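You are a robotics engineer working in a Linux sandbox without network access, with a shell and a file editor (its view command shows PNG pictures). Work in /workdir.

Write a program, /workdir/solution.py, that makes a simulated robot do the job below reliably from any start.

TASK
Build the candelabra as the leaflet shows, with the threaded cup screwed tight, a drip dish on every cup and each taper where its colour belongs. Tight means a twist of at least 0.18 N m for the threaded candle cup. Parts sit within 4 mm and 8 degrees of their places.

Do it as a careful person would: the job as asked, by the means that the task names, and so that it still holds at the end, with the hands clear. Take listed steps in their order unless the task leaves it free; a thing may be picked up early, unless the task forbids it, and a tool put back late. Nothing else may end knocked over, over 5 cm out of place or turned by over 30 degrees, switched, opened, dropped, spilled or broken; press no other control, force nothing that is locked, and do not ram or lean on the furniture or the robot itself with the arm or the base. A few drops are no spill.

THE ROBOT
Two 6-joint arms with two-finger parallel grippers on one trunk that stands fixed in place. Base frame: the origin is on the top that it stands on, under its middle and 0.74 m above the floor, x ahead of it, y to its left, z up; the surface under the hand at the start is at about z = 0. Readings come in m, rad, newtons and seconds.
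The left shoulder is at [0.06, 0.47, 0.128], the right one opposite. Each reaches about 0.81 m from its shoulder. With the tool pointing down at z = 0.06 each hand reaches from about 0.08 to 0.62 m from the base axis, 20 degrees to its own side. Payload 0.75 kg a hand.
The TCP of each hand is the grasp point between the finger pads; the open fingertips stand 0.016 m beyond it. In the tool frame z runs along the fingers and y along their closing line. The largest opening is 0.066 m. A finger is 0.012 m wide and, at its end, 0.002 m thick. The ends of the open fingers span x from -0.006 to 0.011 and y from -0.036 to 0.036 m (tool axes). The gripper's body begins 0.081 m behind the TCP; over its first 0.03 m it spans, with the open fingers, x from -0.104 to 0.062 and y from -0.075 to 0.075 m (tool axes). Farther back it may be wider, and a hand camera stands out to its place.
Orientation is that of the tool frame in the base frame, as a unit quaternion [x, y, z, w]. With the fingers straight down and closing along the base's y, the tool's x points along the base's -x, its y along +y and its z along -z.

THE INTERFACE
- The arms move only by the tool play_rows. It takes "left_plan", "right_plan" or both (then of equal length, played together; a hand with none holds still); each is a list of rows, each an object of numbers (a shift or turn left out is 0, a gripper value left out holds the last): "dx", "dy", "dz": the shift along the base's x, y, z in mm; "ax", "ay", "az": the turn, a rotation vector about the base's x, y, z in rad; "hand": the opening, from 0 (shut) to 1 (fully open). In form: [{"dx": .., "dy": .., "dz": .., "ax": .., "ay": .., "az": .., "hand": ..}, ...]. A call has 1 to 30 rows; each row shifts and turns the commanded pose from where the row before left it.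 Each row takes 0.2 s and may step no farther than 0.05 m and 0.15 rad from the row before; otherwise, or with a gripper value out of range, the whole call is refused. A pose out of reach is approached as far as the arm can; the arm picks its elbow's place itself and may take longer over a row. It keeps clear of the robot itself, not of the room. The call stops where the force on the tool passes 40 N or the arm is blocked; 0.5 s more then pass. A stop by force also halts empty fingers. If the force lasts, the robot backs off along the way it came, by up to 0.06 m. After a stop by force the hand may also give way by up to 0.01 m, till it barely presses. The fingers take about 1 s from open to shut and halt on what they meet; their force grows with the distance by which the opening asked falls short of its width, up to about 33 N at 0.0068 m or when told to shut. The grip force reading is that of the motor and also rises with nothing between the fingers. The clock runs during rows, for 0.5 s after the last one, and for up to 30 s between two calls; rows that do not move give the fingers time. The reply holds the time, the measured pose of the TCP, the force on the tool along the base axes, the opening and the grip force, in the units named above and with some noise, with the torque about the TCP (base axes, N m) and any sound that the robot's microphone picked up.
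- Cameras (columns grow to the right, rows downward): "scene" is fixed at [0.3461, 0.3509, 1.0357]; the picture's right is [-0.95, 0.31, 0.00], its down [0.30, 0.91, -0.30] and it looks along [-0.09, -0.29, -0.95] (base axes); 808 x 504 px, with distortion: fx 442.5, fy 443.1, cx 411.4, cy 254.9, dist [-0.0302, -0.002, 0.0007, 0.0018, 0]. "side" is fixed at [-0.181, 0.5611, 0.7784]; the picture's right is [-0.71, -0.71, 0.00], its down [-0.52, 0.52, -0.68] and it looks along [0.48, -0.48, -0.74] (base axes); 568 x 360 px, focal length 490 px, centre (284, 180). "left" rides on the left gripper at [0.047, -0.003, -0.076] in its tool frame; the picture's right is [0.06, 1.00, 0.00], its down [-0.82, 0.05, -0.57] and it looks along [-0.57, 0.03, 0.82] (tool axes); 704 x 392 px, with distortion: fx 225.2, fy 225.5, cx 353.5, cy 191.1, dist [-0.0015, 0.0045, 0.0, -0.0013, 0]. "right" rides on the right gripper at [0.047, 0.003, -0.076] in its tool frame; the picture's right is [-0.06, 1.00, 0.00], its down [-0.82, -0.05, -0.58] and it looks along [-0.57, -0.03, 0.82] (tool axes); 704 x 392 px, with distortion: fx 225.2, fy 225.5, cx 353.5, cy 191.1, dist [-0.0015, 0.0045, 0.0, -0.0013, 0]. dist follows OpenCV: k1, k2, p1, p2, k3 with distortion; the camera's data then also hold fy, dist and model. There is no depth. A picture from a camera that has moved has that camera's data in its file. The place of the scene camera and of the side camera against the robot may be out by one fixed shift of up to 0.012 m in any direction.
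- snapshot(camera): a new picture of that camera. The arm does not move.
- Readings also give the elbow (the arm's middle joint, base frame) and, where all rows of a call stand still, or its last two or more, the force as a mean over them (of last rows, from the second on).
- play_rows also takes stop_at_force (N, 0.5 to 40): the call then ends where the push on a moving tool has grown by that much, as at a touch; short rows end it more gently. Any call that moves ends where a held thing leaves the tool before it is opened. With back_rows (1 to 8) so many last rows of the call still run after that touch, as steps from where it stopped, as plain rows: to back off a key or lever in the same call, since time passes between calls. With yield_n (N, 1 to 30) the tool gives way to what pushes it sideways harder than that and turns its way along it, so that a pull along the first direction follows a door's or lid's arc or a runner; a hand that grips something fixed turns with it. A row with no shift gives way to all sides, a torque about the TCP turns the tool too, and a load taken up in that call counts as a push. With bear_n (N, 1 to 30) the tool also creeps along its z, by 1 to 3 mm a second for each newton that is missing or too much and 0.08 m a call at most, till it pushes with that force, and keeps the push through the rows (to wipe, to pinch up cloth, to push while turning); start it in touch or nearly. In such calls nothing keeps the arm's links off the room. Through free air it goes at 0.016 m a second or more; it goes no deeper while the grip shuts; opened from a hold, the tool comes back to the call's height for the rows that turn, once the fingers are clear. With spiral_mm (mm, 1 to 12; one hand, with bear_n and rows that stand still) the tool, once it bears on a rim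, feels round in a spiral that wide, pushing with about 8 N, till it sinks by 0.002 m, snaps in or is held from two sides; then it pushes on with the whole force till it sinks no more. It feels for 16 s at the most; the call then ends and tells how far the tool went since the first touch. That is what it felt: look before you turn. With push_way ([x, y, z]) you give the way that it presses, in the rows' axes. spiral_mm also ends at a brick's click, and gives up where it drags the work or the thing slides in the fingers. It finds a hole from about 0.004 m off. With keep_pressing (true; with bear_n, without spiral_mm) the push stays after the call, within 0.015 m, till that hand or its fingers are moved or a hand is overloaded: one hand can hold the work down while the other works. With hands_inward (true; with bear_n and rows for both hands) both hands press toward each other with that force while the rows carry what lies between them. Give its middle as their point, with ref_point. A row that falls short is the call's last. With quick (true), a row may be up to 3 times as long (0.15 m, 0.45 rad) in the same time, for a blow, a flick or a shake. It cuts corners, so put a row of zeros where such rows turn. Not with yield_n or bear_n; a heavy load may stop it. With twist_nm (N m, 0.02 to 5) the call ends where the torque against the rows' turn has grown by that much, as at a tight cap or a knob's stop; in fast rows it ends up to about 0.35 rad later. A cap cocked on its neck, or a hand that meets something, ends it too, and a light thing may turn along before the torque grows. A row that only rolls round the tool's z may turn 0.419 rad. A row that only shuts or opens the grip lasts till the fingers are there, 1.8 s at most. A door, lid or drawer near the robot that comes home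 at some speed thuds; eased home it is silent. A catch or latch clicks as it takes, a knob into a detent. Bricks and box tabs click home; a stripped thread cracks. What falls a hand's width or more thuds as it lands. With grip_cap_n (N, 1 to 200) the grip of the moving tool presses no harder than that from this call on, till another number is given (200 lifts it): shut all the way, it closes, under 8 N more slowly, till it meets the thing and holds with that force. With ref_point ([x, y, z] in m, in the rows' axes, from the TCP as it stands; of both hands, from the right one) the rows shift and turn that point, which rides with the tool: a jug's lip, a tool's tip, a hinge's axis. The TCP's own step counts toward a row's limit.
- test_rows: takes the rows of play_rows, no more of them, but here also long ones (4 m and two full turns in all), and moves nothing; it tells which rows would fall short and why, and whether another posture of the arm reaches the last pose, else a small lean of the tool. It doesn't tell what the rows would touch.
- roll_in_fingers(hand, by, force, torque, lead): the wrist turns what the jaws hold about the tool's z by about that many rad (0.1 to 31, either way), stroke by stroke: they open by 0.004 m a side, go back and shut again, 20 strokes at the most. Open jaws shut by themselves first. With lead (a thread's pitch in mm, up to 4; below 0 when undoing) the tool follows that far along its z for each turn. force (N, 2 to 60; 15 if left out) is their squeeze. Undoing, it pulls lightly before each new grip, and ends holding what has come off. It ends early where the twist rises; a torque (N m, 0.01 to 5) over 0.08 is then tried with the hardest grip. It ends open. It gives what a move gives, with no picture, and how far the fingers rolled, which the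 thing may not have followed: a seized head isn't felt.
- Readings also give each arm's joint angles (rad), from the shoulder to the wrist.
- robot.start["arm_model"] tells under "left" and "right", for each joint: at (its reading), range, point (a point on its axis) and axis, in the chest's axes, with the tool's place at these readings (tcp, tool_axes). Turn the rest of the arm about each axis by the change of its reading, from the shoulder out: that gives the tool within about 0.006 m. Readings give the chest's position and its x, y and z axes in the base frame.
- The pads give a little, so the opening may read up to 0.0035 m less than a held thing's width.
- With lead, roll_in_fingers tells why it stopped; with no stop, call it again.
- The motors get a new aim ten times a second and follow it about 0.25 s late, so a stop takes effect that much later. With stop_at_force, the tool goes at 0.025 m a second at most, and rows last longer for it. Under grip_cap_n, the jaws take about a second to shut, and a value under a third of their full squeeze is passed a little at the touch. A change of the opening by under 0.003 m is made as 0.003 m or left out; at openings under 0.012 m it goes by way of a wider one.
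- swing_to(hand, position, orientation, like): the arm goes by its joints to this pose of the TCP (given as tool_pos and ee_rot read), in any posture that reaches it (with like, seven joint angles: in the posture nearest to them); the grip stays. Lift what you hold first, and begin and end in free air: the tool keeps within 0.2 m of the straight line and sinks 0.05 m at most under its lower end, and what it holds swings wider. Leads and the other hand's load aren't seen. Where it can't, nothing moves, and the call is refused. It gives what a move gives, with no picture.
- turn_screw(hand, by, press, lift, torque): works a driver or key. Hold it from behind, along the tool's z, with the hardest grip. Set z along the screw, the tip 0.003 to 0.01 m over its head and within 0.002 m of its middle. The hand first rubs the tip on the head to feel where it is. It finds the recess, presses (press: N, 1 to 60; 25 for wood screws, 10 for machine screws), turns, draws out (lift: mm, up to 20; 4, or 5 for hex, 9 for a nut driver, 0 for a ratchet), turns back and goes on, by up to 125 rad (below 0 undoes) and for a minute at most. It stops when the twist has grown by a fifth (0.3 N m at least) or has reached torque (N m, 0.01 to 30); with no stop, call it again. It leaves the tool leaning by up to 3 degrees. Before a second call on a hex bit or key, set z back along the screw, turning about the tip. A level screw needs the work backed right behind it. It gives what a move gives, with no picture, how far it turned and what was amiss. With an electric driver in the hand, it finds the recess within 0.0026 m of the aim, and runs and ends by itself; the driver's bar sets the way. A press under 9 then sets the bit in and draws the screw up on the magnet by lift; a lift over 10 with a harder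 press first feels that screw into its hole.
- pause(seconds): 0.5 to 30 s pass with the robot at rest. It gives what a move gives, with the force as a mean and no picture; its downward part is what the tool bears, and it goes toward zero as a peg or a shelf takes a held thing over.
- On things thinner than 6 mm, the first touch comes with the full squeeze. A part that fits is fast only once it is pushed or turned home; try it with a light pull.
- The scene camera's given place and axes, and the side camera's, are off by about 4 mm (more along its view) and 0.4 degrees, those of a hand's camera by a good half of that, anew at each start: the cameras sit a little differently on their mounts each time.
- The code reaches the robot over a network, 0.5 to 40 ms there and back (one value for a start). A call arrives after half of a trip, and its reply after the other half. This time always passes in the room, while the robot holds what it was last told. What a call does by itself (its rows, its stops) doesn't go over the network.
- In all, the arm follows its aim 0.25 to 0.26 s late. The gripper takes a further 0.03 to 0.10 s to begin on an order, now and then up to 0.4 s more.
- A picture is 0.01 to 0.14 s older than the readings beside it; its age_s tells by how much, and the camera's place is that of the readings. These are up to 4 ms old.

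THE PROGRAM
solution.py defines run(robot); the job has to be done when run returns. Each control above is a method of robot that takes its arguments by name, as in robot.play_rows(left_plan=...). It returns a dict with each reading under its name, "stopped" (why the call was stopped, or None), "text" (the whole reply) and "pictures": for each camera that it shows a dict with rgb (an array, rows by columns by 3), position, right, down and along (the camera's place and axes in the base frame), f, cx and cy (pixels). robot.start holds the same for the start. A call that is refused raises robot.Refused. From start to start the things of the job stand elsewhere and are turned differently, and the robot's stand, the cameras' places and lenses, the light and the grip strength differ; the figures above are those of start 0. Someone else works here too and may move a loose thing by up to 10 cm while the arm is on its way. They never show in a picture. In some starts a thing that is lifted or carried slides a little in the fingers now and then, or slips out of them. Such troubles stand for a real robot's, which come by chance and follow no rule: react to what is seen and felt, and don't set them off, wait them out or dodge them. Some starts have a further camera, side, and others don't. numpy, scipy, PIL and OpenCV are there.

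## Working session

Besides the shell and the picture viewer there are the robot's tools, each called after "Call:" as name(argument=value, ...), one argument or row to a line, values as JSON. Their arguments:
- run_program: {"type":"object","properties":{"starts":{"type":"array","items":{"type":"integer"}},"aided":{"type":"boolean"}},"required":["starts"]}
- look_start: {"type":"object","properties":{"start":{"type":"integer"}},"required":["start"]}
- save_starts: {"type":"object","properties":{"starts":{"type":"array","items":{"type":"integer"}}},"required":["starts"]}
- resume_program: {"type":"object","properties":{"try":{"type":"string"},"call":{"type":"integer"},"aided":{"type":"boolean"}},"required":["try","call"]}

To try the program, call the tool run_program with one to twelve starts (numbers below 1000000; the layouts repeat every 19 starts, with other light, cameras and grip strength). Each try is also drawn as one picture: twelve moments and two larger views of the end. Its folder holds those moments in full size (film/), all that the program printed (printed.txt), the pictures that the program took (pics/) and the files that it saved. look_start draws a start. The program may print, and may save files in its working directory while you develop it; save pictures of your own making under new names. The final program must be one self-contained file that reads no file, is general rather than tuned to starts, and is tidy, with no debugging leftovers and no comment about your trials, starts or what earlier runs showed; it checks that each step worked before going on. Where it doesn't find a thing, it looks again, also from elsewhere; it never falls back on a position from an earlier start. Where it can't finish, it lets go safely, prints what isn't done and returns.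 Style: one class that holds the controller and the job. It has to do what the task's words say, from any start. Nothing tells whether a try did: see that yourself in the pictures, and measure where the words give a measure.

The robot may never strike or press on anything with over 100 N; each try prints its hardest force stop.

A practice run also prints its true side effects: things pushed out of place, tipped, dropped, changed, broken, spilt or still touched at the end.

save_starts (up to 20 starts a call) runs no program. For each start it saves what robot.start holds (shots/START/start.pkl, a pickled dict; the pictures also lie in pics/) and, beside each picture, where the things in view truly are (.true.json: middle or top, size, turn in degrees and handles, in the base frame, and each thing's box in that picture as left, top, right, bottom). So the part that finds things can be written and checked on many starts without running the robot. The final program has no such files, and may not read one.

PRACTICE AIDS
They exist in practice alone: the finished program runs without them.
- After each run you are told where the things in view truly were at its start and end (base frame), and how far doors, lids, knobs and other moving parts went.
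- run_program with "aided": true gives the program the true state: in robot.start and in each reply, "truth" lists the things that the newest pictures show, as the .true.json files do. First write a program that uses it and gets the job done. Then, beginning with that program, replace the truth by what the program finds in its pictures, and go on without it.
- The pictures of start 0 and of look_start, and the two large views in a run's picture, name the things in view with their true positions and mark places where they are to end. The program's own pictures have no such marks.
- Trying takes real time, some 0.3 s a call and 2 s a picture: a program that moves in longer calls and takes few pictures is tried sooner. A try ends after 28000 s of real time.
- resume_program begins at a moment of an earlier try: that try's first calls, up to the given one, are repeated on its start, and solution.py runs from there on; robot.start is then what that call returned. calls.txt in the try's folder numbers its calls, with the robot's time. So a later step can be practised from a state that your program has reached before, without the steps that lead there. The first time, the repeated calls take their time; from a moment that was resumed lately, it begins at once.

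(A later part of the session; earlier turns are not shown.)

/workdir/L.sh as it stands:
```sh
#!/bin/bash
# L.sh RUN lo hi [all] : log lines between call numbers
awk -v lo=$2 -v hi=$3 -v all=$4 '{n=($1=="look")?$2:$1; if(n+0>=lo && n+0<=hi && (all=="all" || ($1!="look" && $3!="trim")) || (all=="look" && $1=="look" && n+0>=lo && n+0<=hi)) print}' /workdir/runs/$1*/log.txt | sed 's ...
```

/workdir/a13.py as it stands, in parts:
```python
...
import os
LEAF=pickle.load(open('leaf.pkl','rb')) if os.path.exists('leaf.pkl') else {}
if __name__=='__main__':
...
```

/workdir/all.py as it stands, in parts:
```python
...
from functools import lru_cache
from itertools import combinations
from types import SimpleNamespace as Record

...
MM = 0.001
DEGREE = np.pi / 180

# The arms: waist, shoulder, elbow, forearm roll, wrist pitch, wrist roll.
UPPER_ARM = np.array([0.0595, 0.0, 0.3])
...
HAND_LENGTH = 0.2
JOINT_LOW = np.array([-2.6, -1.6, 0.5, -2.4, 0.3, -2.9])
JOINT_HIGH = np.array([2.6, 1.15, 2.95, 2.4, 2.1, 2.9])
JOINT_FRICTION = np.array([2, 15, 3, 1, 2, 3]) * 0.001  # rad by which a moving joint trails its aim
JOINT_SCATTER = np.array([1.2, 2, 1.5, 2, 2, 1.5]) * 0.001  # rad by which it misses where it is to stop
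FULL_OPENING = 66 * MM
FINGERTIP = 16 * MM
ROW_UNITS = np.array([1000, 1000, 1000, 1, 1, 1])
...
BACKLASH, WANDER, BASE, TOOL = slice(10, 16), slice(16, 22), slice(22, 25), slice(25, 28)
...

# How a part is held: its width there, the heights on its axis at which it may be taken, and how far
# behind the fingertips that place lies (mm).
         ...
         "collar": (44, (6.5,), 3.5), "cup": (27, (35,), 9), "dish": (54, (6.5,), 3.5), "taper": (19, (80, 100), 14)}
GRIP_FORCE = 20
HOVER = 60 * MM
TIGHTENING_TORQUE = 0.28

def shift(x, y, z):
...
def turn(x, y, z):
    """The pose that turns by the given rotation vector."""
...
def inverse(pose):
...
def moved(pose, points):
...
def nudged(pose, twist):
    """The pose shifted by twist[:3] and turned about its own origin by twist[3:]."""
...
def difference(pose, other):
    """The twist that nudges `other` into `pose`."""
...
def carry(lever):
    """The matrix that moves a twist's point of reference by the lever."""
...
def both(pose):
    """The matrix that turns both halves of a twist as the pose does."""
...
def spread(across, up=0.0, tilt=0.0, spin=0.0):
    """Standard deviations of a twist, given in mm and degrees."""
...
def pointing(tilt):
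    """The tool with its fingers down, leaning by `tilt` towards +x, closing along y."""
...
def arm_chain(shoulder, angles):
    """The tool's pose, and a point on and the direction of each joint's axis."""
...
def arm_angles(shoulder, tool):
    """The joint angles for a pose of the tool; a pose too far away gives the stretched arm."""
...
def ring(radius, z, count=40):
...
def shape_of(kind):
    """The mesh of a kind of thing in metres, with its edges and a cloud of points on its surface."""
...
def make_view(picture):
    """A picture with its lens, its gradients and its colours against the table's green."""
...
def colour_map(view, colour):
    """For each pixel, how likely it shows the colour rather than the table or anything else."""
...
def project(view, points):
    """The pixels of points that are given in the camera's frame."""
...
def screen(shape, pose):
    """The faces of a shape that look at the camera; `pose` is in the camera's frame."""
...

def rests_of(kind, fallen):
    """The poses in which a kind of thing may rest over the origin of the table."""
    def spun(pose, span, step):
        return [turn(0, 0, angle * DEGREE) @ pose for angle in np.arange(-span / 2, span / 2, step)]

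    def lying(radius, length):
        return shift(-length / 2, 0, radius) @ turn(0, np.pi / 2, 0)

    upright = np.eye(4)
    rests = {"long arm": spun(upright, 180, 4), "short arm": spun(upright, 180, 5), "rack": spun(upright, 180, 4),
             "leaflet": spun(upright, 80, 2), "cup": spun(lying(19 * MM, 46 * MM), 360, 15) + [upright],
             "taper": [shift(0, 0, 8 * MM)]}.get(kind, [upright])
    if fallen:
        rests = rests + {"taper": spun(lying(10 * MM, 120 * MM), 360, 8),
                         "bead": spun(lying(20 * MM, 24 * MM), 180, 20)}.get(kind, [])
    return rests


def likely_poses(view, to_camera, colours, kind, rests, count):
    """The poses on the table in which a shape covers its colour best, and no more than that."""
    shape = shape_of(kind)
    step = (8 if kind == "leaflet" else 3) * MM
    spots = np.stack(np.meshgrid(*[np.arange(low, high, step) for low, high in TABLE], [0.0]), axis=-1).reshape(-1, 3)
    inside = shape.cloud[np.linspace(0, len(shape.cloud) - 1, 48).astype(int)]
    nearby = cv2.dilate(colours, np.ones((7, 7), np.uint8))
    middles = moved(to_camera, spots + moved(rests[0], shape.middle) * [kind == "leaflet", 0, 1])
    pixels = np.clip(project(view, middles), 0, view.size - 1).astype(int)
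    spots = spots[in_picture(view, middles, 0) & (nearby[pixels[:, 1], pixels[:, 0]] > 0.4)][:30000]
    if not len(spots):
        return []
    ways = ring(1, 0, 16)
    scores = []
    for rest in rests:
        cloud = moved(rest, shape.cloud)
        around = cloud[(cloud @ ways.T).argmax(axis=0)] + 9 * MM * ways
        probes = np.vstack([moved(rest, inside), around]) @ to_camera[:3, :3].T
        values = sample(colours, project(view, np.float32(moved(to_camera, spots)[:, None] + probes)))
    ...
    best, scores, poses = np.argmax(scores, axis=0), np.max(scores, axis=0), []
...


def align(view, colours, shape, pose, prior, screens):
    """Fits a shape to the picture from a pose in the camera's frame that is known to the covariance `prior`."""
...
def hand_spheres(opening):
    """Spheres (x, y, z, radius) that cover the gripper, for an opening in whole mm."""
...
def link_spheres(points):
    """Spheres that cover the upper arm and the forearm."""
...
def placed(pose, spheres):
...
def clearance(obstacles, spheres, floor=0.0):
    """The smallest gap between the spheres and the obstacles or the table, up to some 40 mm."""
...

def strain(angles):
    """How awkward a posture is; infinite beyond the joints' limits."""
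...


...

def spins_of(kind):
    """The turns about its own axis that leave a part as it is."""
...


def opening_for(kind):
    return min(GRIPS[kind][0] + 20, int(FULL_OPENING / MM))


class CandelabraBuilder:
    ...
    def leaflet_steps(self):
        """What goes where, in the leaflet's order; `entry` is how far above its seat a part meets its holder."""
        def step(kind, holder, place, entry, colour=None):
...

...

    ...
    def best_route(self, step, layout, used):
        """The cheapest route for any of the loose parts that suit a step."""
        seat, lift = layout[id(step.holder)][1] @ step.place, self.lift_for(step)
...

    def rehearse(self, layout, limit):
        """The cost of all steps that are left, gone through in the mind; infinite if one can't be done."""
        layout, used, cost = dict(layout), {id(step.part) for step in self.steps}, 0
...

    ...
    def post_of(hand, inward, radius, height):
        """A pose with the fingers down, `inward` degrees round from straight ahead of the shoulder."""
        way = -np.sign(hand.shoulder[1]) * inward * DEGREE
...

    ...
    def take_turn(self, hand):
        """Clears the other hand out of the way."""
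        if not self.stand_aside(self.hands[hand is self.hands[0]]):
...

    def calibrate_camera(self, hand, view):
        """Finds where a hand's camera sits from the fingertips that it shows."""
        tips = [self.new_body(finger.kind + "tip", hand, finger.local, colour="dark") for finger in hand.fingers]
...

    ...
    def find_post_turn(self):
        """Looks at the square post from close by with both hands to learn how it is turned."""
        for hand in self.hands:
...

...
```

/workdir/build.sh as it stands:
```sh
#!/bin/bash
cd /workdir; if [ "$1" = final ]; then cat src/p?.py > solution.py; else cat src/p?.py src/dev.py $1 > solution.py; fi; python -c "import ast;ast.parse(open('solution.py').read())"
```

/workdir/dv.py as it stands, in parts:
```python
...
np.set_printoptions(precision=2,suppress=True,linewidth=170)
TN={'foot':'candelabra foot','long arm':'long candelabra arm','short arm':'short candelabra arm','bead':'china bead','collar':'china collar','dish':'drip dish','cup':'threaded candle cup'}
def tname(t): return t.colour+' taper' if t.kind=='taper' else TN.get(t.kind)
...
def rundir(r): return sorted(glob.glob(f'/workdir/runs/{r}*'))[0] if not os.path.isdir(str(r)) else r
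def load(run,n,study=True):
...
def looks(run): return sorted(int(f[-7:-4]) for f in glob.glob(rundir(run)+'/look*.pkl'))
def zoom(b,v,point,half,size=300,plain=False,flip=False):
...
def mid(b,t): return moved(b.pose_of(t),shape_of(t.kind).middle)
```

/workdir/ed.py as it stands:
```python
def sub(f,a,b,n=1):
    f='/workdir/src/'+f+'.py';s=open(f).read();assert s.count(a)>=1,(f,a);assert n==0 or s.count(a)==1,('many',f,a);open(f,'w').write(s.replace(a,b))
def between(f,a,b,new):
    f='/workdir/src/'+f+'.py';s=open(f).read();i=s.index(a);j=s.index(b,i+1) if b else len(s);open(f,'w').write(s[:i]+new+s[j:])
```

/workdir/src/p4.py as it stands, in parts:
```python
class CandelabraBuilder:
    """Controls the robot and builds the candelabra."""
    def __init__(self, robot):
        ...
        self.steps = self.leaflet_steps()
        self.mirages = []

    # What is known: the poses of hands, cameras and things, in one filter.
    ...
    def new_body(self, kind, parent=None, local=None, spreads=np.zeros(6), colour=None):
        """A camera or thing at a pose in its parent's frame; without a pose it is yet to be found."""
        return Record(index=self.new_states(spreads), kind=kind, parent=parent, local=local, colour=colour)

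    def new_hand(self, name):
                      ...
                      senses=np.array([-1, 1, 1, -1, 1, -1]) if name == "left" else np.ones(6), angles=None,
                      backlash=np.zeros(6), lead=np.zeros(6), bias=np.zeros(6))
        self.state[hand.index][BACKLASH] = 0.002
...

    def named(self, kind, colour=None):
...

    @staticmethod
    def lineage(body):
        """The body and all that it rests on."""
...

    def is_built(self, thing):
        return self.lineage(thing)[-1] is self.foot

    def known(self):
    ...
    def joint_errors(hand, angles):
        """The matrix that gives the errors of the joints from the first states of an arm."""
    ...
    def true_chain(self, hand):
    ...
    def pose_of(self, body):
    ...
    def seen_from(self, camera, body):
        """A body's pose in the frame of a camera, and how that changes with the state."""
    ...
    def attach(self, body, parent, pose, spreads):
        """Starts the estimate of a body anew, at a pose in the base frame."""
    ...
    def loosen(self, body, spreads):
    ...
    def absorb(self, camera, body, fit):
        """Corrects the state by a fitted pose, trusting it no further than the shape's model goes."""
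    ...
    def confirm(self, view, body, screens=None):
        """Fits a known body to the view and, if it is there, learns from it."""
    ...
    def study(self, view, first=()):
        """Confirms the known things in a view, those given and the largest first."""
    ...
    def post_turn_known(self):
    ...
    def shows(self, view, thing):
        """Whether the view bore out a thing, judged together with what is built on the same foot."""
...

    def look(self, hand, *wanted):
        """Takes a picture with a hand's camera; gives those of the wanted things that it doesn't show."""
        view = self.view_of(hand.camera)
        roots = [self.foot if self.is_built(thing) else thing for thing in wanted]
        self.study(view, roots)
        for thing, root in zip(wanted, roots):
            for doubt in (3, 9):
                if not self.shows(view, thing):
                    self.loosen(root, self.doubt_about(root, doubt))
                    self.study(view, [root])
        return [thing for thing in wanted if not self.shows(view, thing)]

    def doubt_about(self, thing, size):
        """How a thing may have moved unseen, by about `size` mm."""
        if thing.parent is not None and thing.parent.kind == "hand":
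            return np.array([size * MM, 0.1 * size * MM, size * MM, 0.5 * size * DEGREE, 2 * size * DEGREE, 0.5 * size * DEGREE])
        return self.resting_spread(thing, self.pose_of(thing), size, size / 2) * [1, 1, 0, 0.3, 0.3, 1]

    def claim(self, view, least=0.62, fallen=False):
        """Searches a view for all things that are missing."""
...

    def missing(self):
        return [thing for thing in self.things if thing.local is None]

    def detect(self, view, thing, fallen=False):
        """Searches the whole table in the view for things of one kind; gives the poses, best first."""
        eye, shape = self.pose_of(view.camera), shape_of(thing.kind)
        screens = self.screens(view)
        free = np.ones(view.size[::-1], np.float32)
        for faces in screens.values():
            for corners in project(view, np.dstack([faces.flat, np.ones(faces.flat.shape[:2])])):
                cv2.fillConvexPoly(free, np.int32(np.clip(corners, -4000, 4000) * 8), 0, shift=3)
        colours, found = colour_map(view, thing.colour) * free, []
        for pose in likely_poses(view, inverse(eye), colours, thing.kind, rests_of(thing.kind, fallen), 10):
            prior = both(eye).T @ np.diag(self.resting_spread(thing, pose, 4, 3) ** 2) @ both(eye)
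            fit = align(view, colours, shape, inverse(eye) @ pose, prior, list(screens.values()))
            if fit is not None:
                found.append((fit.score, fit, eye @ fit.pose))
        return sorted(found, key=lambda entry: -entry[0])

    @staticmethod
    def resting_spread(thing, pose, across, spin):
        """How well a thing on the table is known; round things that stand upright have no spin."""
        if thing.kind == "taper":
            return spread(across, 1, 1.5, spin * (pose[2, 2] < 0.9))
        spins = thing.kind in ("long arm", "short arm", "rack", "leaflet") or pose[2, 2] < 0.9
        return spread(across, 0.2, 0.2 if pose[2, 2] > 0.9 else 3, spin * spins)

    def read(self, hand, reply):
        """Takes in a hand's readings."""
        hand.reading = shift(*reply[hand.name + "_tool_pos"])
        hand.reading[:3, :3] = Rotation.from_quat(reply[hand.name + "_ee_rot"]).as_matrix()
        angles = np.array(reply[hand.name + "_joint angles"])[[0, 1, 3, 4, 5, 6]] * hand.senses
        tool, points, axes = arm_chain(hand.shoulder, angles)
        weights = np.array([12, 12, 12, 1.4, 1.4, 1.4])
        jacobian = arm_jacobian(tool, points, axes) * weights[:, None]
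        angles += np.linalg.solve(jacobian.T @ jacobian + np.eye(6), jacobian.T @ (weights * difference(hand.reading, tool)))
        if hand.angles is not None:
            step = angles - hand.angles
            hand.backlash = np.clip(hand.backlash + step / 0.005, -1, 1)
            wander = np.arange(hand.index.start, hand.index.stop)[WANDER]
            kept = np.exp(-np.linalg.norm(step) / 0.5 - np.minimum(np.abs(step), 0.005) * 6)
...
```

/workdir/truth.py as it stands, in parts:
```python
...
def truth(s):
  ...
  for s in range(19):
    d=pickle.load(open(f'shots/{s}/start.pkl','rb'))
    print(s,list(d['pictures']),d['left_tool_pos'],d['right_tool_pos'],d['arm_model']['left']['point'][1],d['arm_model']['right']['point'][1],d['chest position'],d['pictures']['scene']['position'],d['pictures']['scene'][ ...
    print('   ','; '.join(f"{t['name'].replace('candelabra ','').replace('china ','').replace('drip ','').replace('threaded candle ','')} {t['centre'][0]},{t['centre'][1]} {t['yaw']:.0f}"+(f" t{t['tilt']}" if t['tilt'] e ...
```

```bash
cd /workdir && ./L.sh 012_start2 0 30 look | head -30; cat > a27.py <<'E'
from dv import *
ims=[]
for run in('012_start2','012_start10'):
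    L=looks(run);n=L[6]
    for n in (L[0],L[4],L[5]):
        b,v=load(run,n);b.claim(v);r=b.named('rack')[0]
        ims.append(zoom(b,v,mid(b,r)+[0,0,.04],.16,420))
        print(run,n,[(t.colour,None if t.local is None else moved(inverse(b.pose_of(r)),b.pose_of(t)[:3,3])*1000) for t in b.named('taper')])
cv2.imwrite('v/z.png',np.vstack([np.hstack(ims[i:i+3]) for i in range(0,len(ims),3)]))
E
python a27.py
```

```text
 look 3 scene: MISSING leaflet,taper
 look 4 side: foo+93 lon+84 sho+92 cup+69 bea+100 tap+100 tap+97 tap!47 tap+70 rac+60 dis!19 dis+81 dis!47 dis+86 dis+95 MISSING leaflet,taper
 look 6 left: foo+97 lon+87 sho+88 cup!47 col+64 dis+100 MISSING taper
 look 8 left: lea+95 foo+86 lon+87 sho+96 cup!49 bea+88 tap+98 tap+89 tap+96 tap+88 rac+70 dis+96 dis+75 dis+96 dis+87 dis+81 MISSING taper
 look 11 right: foo+83 tap+73 rac+64 dis+84 dis!43 dis+100 MISSING taper
 look 13 right: lea!50 foo+87 lon+76 sho+85 cup+61 tap+75 tap+62 rac+62 dis+88 dis+76 dis+100 dis+81 dis+77 MISSING taper
 look 16 left: lea!6 foo+84 sho+89 tap+90 tap+91 tap+98 tap+92 rac+67 dis+71 dis+75 dis+74 pos+84 MISSING taper
 look 20 right: lea!49 foo+88 lon+83 sho+89 cup+59 bea+83 col+88 tap+59 dis+59 pos+95 MISSING taper
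 look 25 scene: lea+100 foo+83 lon+83 sho+86 cup+57 bea+86 col+64 tap+96 tap+87 tap+67 tap+71 rac+69 dis+93 dis+98 dis+88 dis+100 dis+91 pos+83 MISSING taper
 look 26 side: lea+83 foo+90 lon+92 sho+89 cup+56 bea+100 tap+89 tap+95 tap+89 tap+77 rac!53 dis!29 dis+81 dis!48 dis+84 dis+92 pos+94 MISSING taper
 look 28 left: lea+93 foo+91 lon+87 sho+91 cup!40 col+68 dis!35 dis+72 pos+77 MISSING taper
 look 30 left: lea+98 foo+88 lon+88 sho+89 cup+57 bea+84 tap+86 tap+98 tap+94 tap+89 rac+75 dis+78 dis+86 dis+82 dis+86 dis+79 pos+77 MISSING taper
 File "solution.py", line 1348, in run
 b=Dev(TAP);MAIN(b);b.flush()
 ~~~~^^^
 File "solution.py", line 1353, in MAIN
 def MAIN(b): b.build()
 ~~~~~~~^^
 File "solution.py", line 1303, in build
 raise RuntimeError("put failed")
RuntimeError: put failed

012_start2 3 [('pink', array([   9.14, -107.03,    8.05])), ('pink', array([10.79, 50.82,  8.02])), ('blue', array([ -2.08, 104.62,   8.11])), ('blue', array([  8.94, -54.25,   7.96])), ('cream', None)]
012_start2 11 [('pink', array([   3.91, -105.15,    8.52])), ('pink', array([ 3.93, 51.44,  8.28])), ('blue', array([ -1.17, 105.76,   7.72])), ('blue', array([  2.64, -52.5 ,   8.  ])), ('cream', None)]
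012_start2 13 [('pink', array([   3.76, -104.6 ,    8.49])), ('pink', array([ 3.88, 51.28,  8.32])), ('blue', array([ -0.79, 105.25,   7.54])), ('blue', array([  2.6 , -52.66,   8.02])), ('cream', None)]
012_start10 4 [('pink', array([  -0.55, -102.16,    7.92])), ('pink', array([-2.86, 48.06,  8.03])), ('blue', array([ -3.55, 101.83,   8.  ])), ('blue', array([ -2.47, -60.56,   7.9 ])), ('cream', None)]
012_start10 12 [('pink', array([   0.39, -104.5 ,    7.43])), ('pink', array([ 0.84, 50.07,  7.91])), ('blue', array([  0.59, 102.38,   7.84])), ('blue', array([ -0.83, -55.16,   8.15])), ('cream', None)]
012_start10 14 [('pink', array([   0.04, -104.23,    7.2 ])), ('pink', array([ 0.81, 50.01,  7.9 ])), ('blue', array([  0.28, 102.82,   8.07])), ('blue', array([ -1.07, -55.27,   8.03])), ('cream', None)]
```

View /workdir/v/z.png

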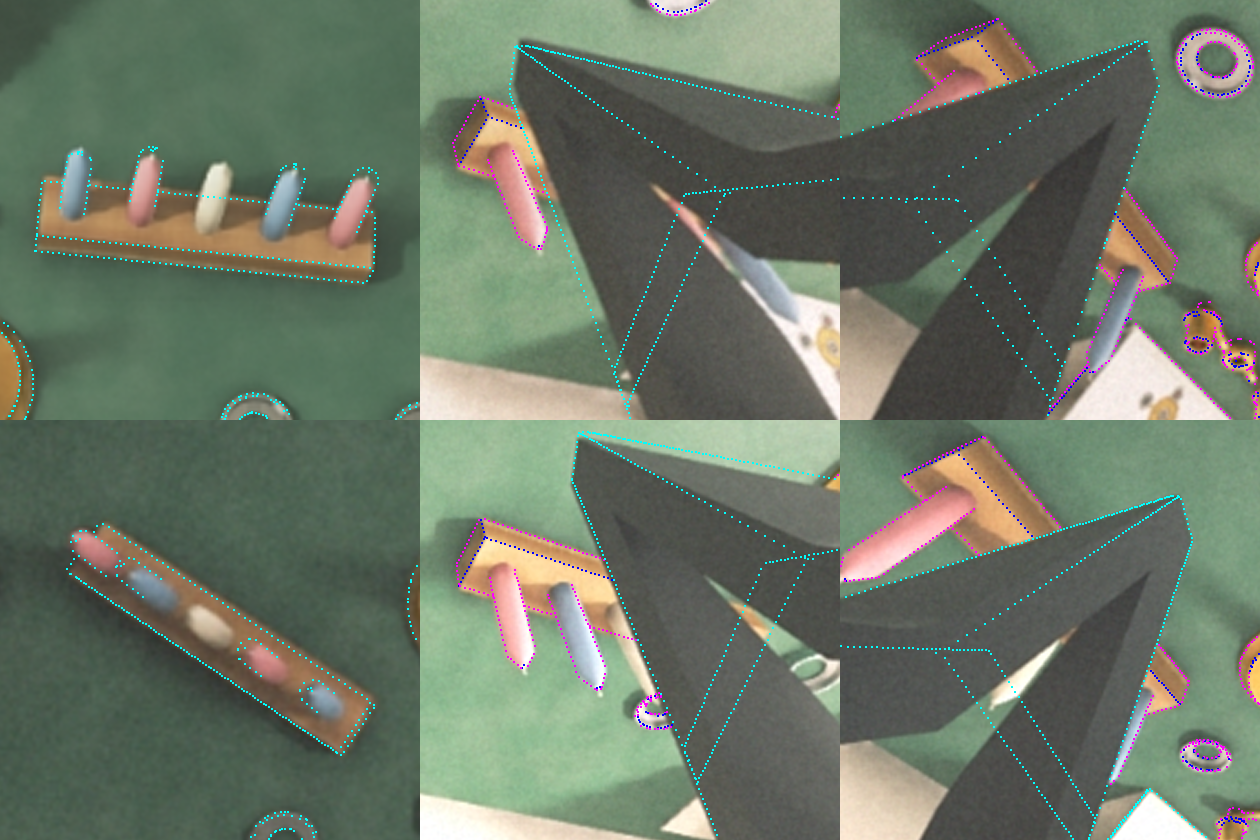

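```bash
cd /workdir && cat truth.py | head -20; cat > a28.py <<'E'
from dv import *
ims=[];LEAF={}
for s in range(19):
    d=pickle.load(open(f'shots/{s}/start.pkl','rb'));b=CandelabraBuilder(Record(start=d));best=None
    for cam in b.fixed_cameras+[h.camera for h in b.hands]:
        v=make_view(d['pictures'][cam.kind]);v.camera=cam;v.fits={};F=b.detect(v,b.named('leaflet')[0])
        if F:
            sc,f,P=F[0];X=moved(inverse(b.pose_of(cam))@P,np.array([[0,.21,0],[0,-.21,0],[.155,-.21,.252],[.155,.21,.252]]));px=project(v,X)
            area=cv2.contourArea(np.float32(np.clip(px,0,v.size)))
            if sc>.45 and(best is None or area>best[0]): best=(area,px,cam.kind,P,sc)
    if best:
        H=cv2.getPerspectiveTransform(np.float32(best[1]),np.float32([[0,210],[300,210],[300,0],[0,0]]));im=cv2.warpPerspective(d['pictures'][best[2]]['rgb'][:,:,::-1],H,(300,210),flags=cv2.INTER_CUBIC);LEAF[s]=best[3]
    else: im=np.zeros((210,300,3),np.uint8)
    cv2.putText(im,str(s),(2,14),0,.5,(0,0,255),1);ims.append(im)
    print(s,best and(best[2],round(best[4],2),best[3][:2,3]),[(round(t['tilt'],1),t['centre'][2].round(4)) for t in truth(s) if 'cup' in t['name']])
ims.append(ims[0]*0);cv2.imwrite('v/z.png',np.vstack([np.hstack(ims[i:i+5]) for i in range(0,20,5)]));pickle.dump(LEAF,open('leaf.pkl','wb'))
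E
time python a28.py
```

```text
import json,glob,pickle,numpy as np
def truth(s):
    out=[]
    for f in sorted(glob.glob(f'/workdir/shots/{s}/pics/*.true.json')):
        for t in json.load(open(f))['things']:
            if not any(o['name']==t['name'] and np.allclose(o['centre'],t['centre'],atol=.003) for o in out): out.append(t)
    return sorted(out,key=lambda t:t['name'])
if __name__=='__main__':
  for s in range(19):
    d=pickle.load(open(f'shots/{s}/start.pkl','rb'))
    print(s,list(d['pictures']),d['left_tool_pos'],d['right_tool_pos'],d['arm_model']['left']['point'][1],d['arm_model']['right']['point'][1],d['chest position'],d['pictures']['scene']['position'],d['pictures']['scene']['f'],d['pictures']['left']['f'],d['pictures']['left']['rgb'].shape)
    print('   ','; '.join(f"{t['name'].replace('candelabra ','').replace('china ','').replace('drip ','').replace('threaded candle ','')} {t['centre'][0]},{t['centre'][1]} {t['yaw']:.0f}"+(f" t{t['tilt']}" if t['tilt'] else '') for t in truth(s) if 'taper' not in t['name'] or 'cream' in t['name']))Traceback (most recent call last):
  File "/workdir/a28.py", line 15, in <module>
    print(s,best and(best[2],round(best[4],2),best[3][:2,3]),[(round(t['tilt'],1),t['centre'][2].round(4)) for t in truth(s) if 'cup' in t['name']])
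                                                                                  ^^^^^^^^^^^^^^^^^^^^
AttributeError: 'float' object has no attribute 'round'

real	0m2.980s
user	0m4.368s
sys	0m0.239s
```

```bash
cd /workdir && sed -i "s/t\['centre'\]\[2\].round(4)/t['centre'][2]/" a28.py && time python a28.py
```

```text
0 ('left', np.float64(0.52), array([0.59, 0.17])) [(90, 0.019)]
1 None [(90, 0.019)]
2 None [(90, 0.019)]
3 ('scene', np.float64(0.78), array([0.5 , 0.32])) [(90, 0.019)]
4 ('scene', np.float64(0.66), array([0.55, 0.24])) [(90, 0.019)]
5 None [(90, 0.019)]
6 ('scene', np.float64(0.9), array([0.51, 0.16])) [(90, 0.019)]
7 ('scene', np.float64(0.7), array([0.49, 0.34])) [(90, 0.019)]
8 None [(90, 0.019)]
9 ('left', np.float64(0.51), array([ 0.61, -0.02])) [(90, 0.019)]
10 ('scene', np.float64(0.84), array([0.55, 0.31])) [(90, 0.019)]
11 ('scene', np.float64(0.46), array([0.49, 0.38])) [(90, 0.019)]
12 ('scene', np.float64(0.87), array([0.52, 0.25])) [(90, 0.019)]
13 ('scene', np.float64(0.92), array([0.49, 0.41])) [(90, 0.019)]
14 ('scene', np.float64(0.75), array([0.56, 0.24])) [(90, 0.019)]
15 ('scene', np.float64(0.47), array([0.55, 0.34])) [(90, 0.019)]
16 ('scene', np.float64(0.55), array([0.55, 0.26])) [(90, 0.019)]
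17 ('scene', np.float64(0.67), array([0.46, 0.27])) [(90, 0.019)]
18 ('left', np.float64(0.56), array([0.59, 0.16])) [(90, 0.019)]
real	0m48.092s
user	1m13.261s
sys	0m1.106s
```

View /workdir/v/z.png

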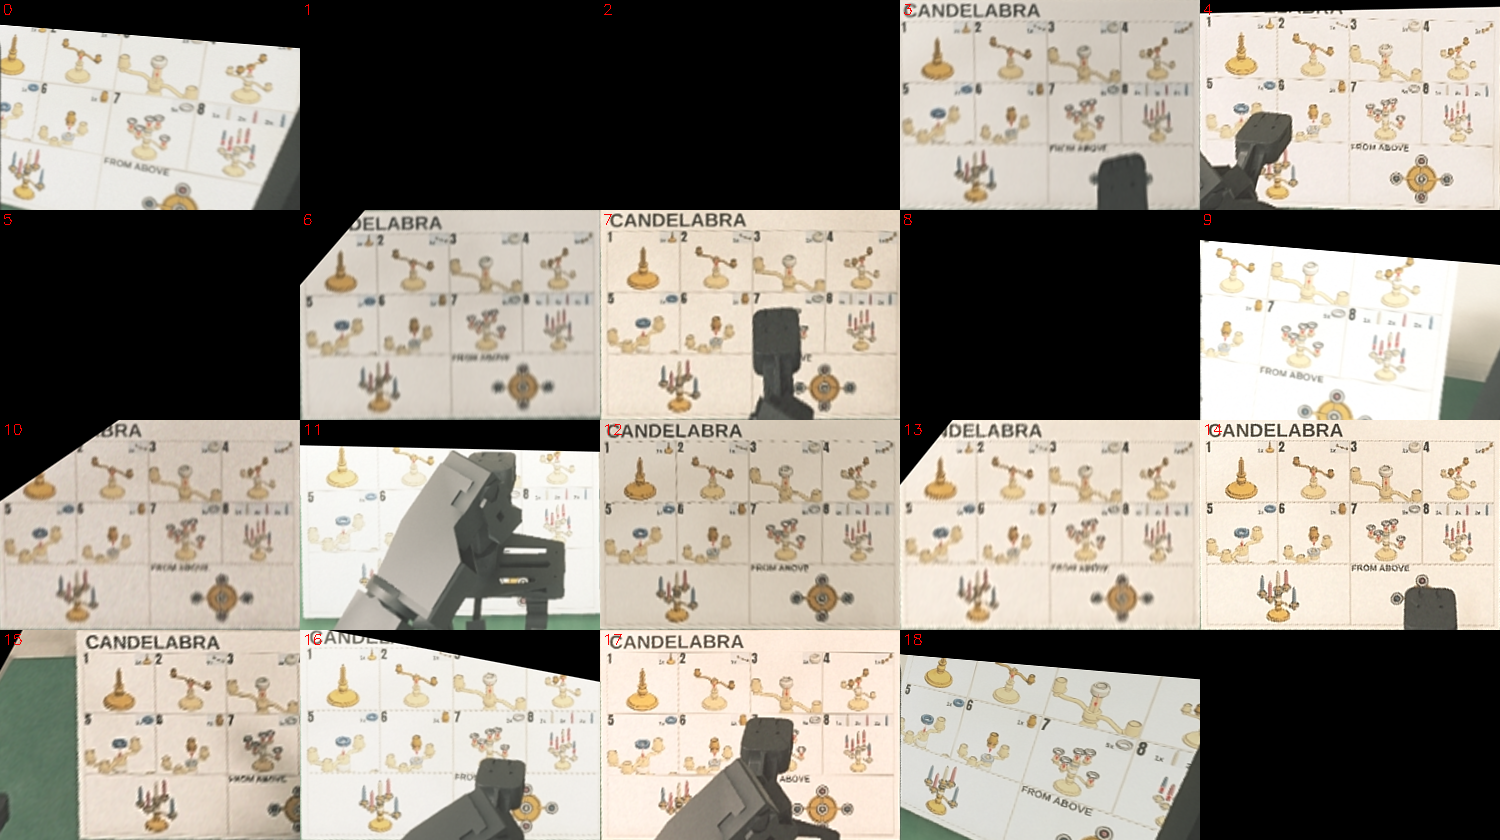

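```bash
cd /workdir && cat > a29.py <<'E'
from dv import *
for run in('012_start2','012_start3','012_start8','012_start10'):
    seen=set()
    for n in looks(run):
        T=pickle.load(open(f'{rundir(run)}/look{n:03d}.pkl','rb'))[3] or []
        for t in T:
            if t['tilt']>5 and t['centre'][2]<.03:
                k=(t['name'],t['tilt'],t['centre'][2])
                if k not in seen: seen.add(k);print(run,n,{a:b for a,b in t.items() if a in('name','centre','tilt','yaw')})
print(T[0])
E
python a29.py; ./L.sh 012_start10 150 400 | tail -22
```

```text
012_start2 3 {'name': 'threaded candle cup', 'centre': [0.163, 0.175, 0.019], 'yaw': -165.0, 'tilt': 90}
012_start3 4 {'name': 'threaded candle cup', 'centre': [0.412, 0.289, 0.019], 'yaw': 72.0, 'tilt': 90}
012_start8 3 {'name': 'threaded candle cup', 'centre': [0.496, 0.246, 0.019], 'yaw': -8.0, 'tilt': 90}
012_start10 4 {'name': 'threaded candle cup', 'centre': [0.424, 0.34, 0.019], 'yaw': 112.0, 'tilt': 90}
{'name': 'candelabra foot', 'centre': [0.282, -0.007, 0.085], 'size': [0.132, 0.132, 0.17], 'yaw': -20.0, 'tilt': 0, 'foot_top_z': [0.0, 0.17]}
188 403s line [-1.5 -1.2 0.0 | 1.3 1.0 0.0] 13.64
190 405s line [0.0 0.2 0.0 | 0.3 0.1 0.0] 6.03
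191 407s lowered [0.9 -0.1 5.5 | -0.3 0.0 0.3]
192 407s entered [0.7 -0.5 5.5 | -0.5 0.1 0.3]
194 408s line [0.0 0.0 0.0 | 0.6 0.1 0.1] 7.95
197 410s line [0.0 -0.6 0.0 | 0.4 0.4 0.0] 7.43
199 412s line [-0.5 0.4 0.0 | 0.5 0.4 0.2] 5.57
200 414s lowered [0.0 1.2 -4.7 | 1.0 -0.8 0.1]
201 414s entered [0.0 1.0 -4.6 | 0.9 -0.8 0.1]
202 417s down [-0.5 0.1 -0.8 | 0.0 -0.2 0.0]
205 420s left [-0.1 0.6 -0.3 | 0.6 0.1 0.1]
221 464s leg collar left 1 0.91
241 495s line [-0.5 0.9 0.0 | 1.8 0.8 -0.1] 11.53
247 500s line [0.4 0.3 0.0 | 0.5 0.0 0.8] 1.40
248 502s lowered [1.3 0.9 -3.8 | 0.7 -0.8 0.9]
249 502s entered [1.2 0.4 -3.7 | 0.5 -0.8 0.9]
250 504s down [-0.6 -1.1 -1.2 | -0.1 -0.0 -0.1]
253 507s left [0.0 0.9 -0.6 | -0.5 0.1 -0.0]
269 551s leg cup left 2 1.77
287 582s down [62.4 77.8 70.6 | 12.8 -2.8 0.3]
288 582s Traceback (most recent call last):
288 582s real 973 cpu 88
```

```bash
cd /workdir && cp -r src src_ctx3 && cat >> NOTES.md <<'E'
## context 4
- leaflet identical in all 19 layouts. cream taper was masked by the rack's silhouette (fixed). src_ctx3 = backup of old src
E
cat > e_1.py <<'E'
from ed import *
sub('p1','from itertools import combinations\n','')
between('p1','JOINT_SCATTER','FULL_OPENING','')
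sub('p1','JOINT_LOW = np.array([-2.6,','JOINT_LOW = np.array([-1.6,')
sub('p1','JOINT_HIGH = np.array([2.6,','JOINT_HIGH = np.array([1.3,')
sub('p1','# The arms: waist, shoulder, elbow, forearm roll, wrist pitch, wrist roll.','# The arms: waist (limits counted towards the trunk), shoulder, elbow, forearm roll, wrist pitch, wrist roll.')
between('p1','# How a part is held','GRIP_FORCE','''# The tilts (degrees) at which a thing comes to rest: as it is laid out, and after a fall.
RESTS = {"long arm": (0, 102, 180), "short arm": (0, 102, 180), "bead": (0, 90), "cup": (90, 0, 180),
         "dish": (0, 180), "taper": (0, 90.5)}

# How a part is held: its width there, the heights on its axis at which it may be taken, and how far
# behind the fingertips that place lies when it stands and when it lies (mm).
GRIPS = {"foot": (38, (85,), 8, 8), "long arm": (36, (11,), 7, 7), "short arm": (36, (11,), 7, 7),
         "bead": (39, (12,), 8, 11), "collar": (43, (6.5,), 3.5, 3.5), "cup": (27, (35,), 9, 12),
         "dish": (54, (6.5,), 3.5, 3.5), "taper": (19, (80, 100), 14, 6)}
''')
between('p3','def rests_of','def likely_poses','''def grounded(kind, attitude):
    """The pose in which a thing that is turned so touches the table, with its middle over the origin."""
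    shape = shape_of(kind)
    x, y, _ = moved(attitude, shape.middle)
    return shift(-x, -y, -moved(attitude, shape.vertices)[:, 2].min()) @ attitude


def rests_of(kind, fallen):
    """For each way in which a kind of thing may rest, its poses over the origin of the table."""
    if kind == "leaflet":
        return [[turn(0, 0, yaw * DEGREE) for yaw in range(-40, 40, 2)]]
    ways = []
    for tilt in RESTS.get(kind, (0,))[:None if fallen else 1]:
        rest = shift(0, 0, 8 * MM * (kind == "taper" and tilt == 0)) @ grounded(kind, turn(tilt * DEGREE, 0, 0))
        span = 2 * np.pi if tilt % 180 else np.pi * (kind in ("long arm", "short arm", "rack"))
        ways.append([turn(0, 0, yaw) @ rest for yaw in np.arange(0, span + 0.01, 9 * MM / shape_of(kind).radius)])
    return ways


''')
between('p3','def strain','def spins_of','''def strain(hand, angles):
    """How awkward a posture is; infinite beyond the joints' limits."""
    angles = angles * [-np.sign(hand.shoulder[1]), 1, 1, 1, 1, 1]
    margins = np.minimum(angles - JOINT_LOW, JOINT_HIGH - angles)
    if margins.min() < 0:
        return np.inf
    return np.exp(-margins / [0.08, 0.2, 0.2, 0.2, 0.2, 0.2]).sum() + 0.15 * angles[3] ** 2 + 0.08 * angles[5] ** 2


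@lru_cache(maxsize=None)
def grasps_of(kind, purpose):
    """The ways to hold a part in order to "carry", "screw" or "turn" it, as poses of the tool in its frame."""
    def grasp(frame, tilt, depth, width, dislike):
        pose = frame @ pointing(tilt * DEGREE) @ shift(-2 * MM * (purpose != "screw"), 0, depth * MM - FINGERTIP)
        return Record(pose=pose, point=frame[:3, 3], width=width, dislike=dislike, level=width > 10,
                      opening=min(width + 20, int(FULL_OPENING / MM)))

    width, heights, standing, lying = GRIPS[kind]
    if purpose == "screw":
        grasps = [grasp(shift(0, 0, heights[0] * MM), 0, standing, width, 0)]
    elif purpose == "carry":
        grasps = [grasp(turn(0, 0, azimuth * DEGREE) @ shift(0, 0, height * MM), tilt, standing, width,
                        0.1 * rank + ((tilt - 25) / 25) ** 2 + 0.5 * (azimuth / 90) ** 2)
                  for rank, height in enumerate(heights) for tilt in (-20, 0, 15, 27, 40, 52)
                  for azimuth in (range(-90, 90, 15) if kind.endswith("arm") else (0,))]
    elif kind.endswith("arm"):
        grasps = [grasp(shift(x * MM, 0, 18 * MM) @ turn(roll * DEGREE, 0, 0), tilt, 7, 7, tilt / 50)
                  for x in (-35, 35) for roll in (-140, -102, -60, -40, 40, 60, 102, 140) for tilt in (0, 20)]
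    else:
        grasps = [grasp(shift(0, 0, heights[0] * MM), side * tilt, lying, width, abs(tilt - 45) / 50)
                  for side in (1, -1) for tilt in (35, 45, 55, 90, 135, 180)]
    return sorted(grasps, key=lambda each: each.dislike)


''')
between('p3','\n\ndef opening_for',None,'')
# p4
sub('p4','''kind=kind, parent=parent, local=local, colour=colour)''','''kind=kind, parent=parent, local=local, colour=colour,
                      last_seen=None, fallen=False)''')
sub('p4','''backlash=np.zeros(6), lead=np.zeros(6), bias=np.zeros(6))''','''backlash=np.zeros(6), lead=np.zeros(6), bias=np.zeros(6), grasp=None, free_height=0.0)''')
sub('p4','''        self.mirages = []
''','''        self.mirages, self.arranged = [], False
''')
between('p4','    def claim(','    @staticmethod\n    def resting_spread','''    def missing(self):
        return [thing for thing in self.things if thing.local is None]

    def lose(self, thing, fallen=False):
        """Gives up the estimate of a thing's pose."""
        thing.last_seen, thing.fallen = self.pose_of(thing)[:3, 3], thing.fallen or fallen
        thing.parent = thing.local = None
        if thing is self.foot:
            self.loosen(self.post, spread(0, spin=30))

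    def claim(self, view, least=0.62):
        """Searches a view for all things that are missing; a camera far away isn't believed twice about a place."""
        for thing in self.missing():
            for score, fit, pose in self.detect(view, thing):
                mirage = any(kind == thing.kind and np.linalg.norm(place - pose[:3, 3]) < 0.02 for kind, place in self.mirages)
                if score > least and fit.agreement > 0.3 and not (mirage and fit.pose[2, 3] > 0.25):
                    self.attach(thing, None, pose, self.resting_spread(thing, pose, 60, 15))
                    self.absorb(view.camera, thing, fit)
                    break

    def detect(self, view, thing):
        """Searches the whole table in the view for things of one kind; gives the poses, best first."""
        eye, shape = self.pose_of(view.camera), shape_of(thing.kind)
        screens = self.screens(view)
        if thing.kind == "taper":
            screens.pop(id(self.named("rack")[0]), None)
        free = np.ones(view.size[::-1], np.float32)
        for faces in screens.values():
            for corners in project(view, np.dstack([faces.flat, np.ones(faces.flat.shape[:2])])):
                cv2.fillConvexPoly(free, np.int32(np.clip(corners, -4000, 4000) * 8), 0, shift=3)
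        colours, found, screens = colour_map(view, thing.colour) * free, [], list(self.screens(view).values())
        for rests in rests_of(thing.kind, thing.fallen):
            for pose in likely_poses(view, inverse(eye), colours, thing.kind, rests, 10):
                prior = both(eye).T @ np.diag(self.resting_spread(thing, pose, 4, 3) ** 2) @ both(eye)
                fit = align(view, colours, shape, inverse(eye) @ pose, prior, screens)
                if fit is not None:
                    found.append((fit.score, fit, eye @ fit.pose))
        return sorted(found, key=lambda entry: -entry[0])

''')
E
python e_1.py
cat > src/p5.py <<'E'

    # Moving.  A move that goes wrong raises RuntimeError, from which the job recovers.

    def play(self, hand, poses, opening=None, touching=False, **options):
        """Commands the tool through poses; tells whether nothing stopped it, as only a `touching` move may be."""
        twists = []
        for before, after in zip([hand.command, *poses], poses):
            twist = difference(after, before)
            count = int(max(np.linalg.norm(twist[:3]) / 0.048, np.linalg.norm(twist[3:]) / 0.14)) + 1
            twists += [twist / count] * count
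        rows = [dict(zip(("dx", "dy", "dz", "ax", "ay", "az"), map(float, twist * ROW_UNITS))) for twist in twists]
        if opening is not None:
            rows[0]["hand"] = min(opening * MM / FULL_OPENING, 1.0)
        for first in range(0, len(rows), 30):
            if not self.accept(hand, self.robot.play_rows(**{hand.name + "_plan": rows[first:first + 30]}, **options)):
                if touching:
                    return False
                raise RuntimeError(f"the {hand.name} arm was stopped on its way")
        hand.command = poses[-1]
        return True

    def accept(self, hand, reply):
        """Takes in the reply to a hand's move; tells whether the move went as commanded."""
        for each in self.hands:
            self.read(each, reply)
        stopped = reply["stopped"] or "out of reach" in reply["text"]
        if stopped:
            self.note("accept", reply["stopped"], reply["text"][-200:])
            hand.command, hand.lead = hand.reading, -hand.bias
        part = self.part_in(hand)
        if part and hand.grasp and (not self.holds(hand) or "left the tool" in str(reply["stopped"])):
            self.lose(part, fallen=True)
            hand.grasp = None
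            raise RuntimeError(f"the {part.kind} slipped out of the fingers")
        return not stopped

    def part_in(self, hand):
        return next((thing for thing in self.things if thing.parent is hand), None)

    @staticmethod
    def holds(hand):
        return -5 < hand.gap / MM - hand.grasp.width < 4

    def follow(self, hand, postures, **options):
        """Moves through joint readings, leading each joint by its friction."""
        aims = []
        for before, after in zip([hand.angles, *postures], postures):
            hand.lead = np.where(np.abs(after - before) > 0.0004, JOINT_FRICTION * np.sign(after - before), hand.lead)
            aims += [angles + hand.bias + hand.lead for angles in ([after] if aims else [before, after])]
        if self.play(hand, [arm_chain(hand.shoulder, aim)[0] for aim in aims], **options) and not options.get("touching"):
            hand.bias = np.clip(aims[-1] - hand.lead - hand.angles, -0.08, 0.08)

    def angles_for(self, hand, tool):
        """The joint readings at which the tool truly has this pose."""
        errors = self.state[hand.index]
        angles = arm_angles(hand.shoulder + errors[BASE], tool @ shift(*-errors[TOOL]))
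        angles = angles - self.joint_errors(hand, angles) @ errors[:BASE.start]
        backlash = np.clip(hand.backlash + (angles - hand.angles) / 0.005, -1, 1)
        return angles + errors[BACKLASH] * (backlash - hand.backlash)

    def glide(self, hand, tool, step=12 * MM, **options):
        """Moves the tool along a straight line."""
        start = self.pose_of(hand)
        twist = difference(tool, start)
        count = int(max(np.linalg.norm(twist[:3]) / step, np.linalg.norm(twist[3:]) / 0.06)) + 1
        postures = [self.angles_for(hand, nudged(start, twist * (row + 1) / count)) for row in range(count)]
        self.follow(hand, postures, **options)

    def reach(self, hand, tool, tolerance=1.2 * MM):
        """Glides to a pose in free air and makes up for what the soft joints fall short."""
        for _ in range(4):
            self.glide(hand, tool)
            if np.linalg.norm(difference(tool, self.pose_of(hand))[:3]) < tolerance:
                break

    def trim(self, hand, offset):
        """Shifts the tool a little, coming in from the same side each time so that the joints stick alike."""
        goal = shift(*offset) @ hand.command
        sideways = np.cross([0, 0, 1], goal[:3, 3] - hand.shoulder)
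        back = 3 * MM * sideways / np.linalg.norm(sideways) + [0, 0, 8 * MM]
        self.play(hand, [shift(*share * back) @ goal for share in (1, 1, 0.4, 0, 0)])

    def sink(self, hand, depth, sideways=(0, 0)):
        """Lowers the tool slowly without turning its aim."""
        shares = np.linspace(0, 1, int(depth / (2.5 * MM)) + 2)[1:]
        poses = [shift(*share * np.r_[sideways, -depth]) @ hand.command for share in shares]
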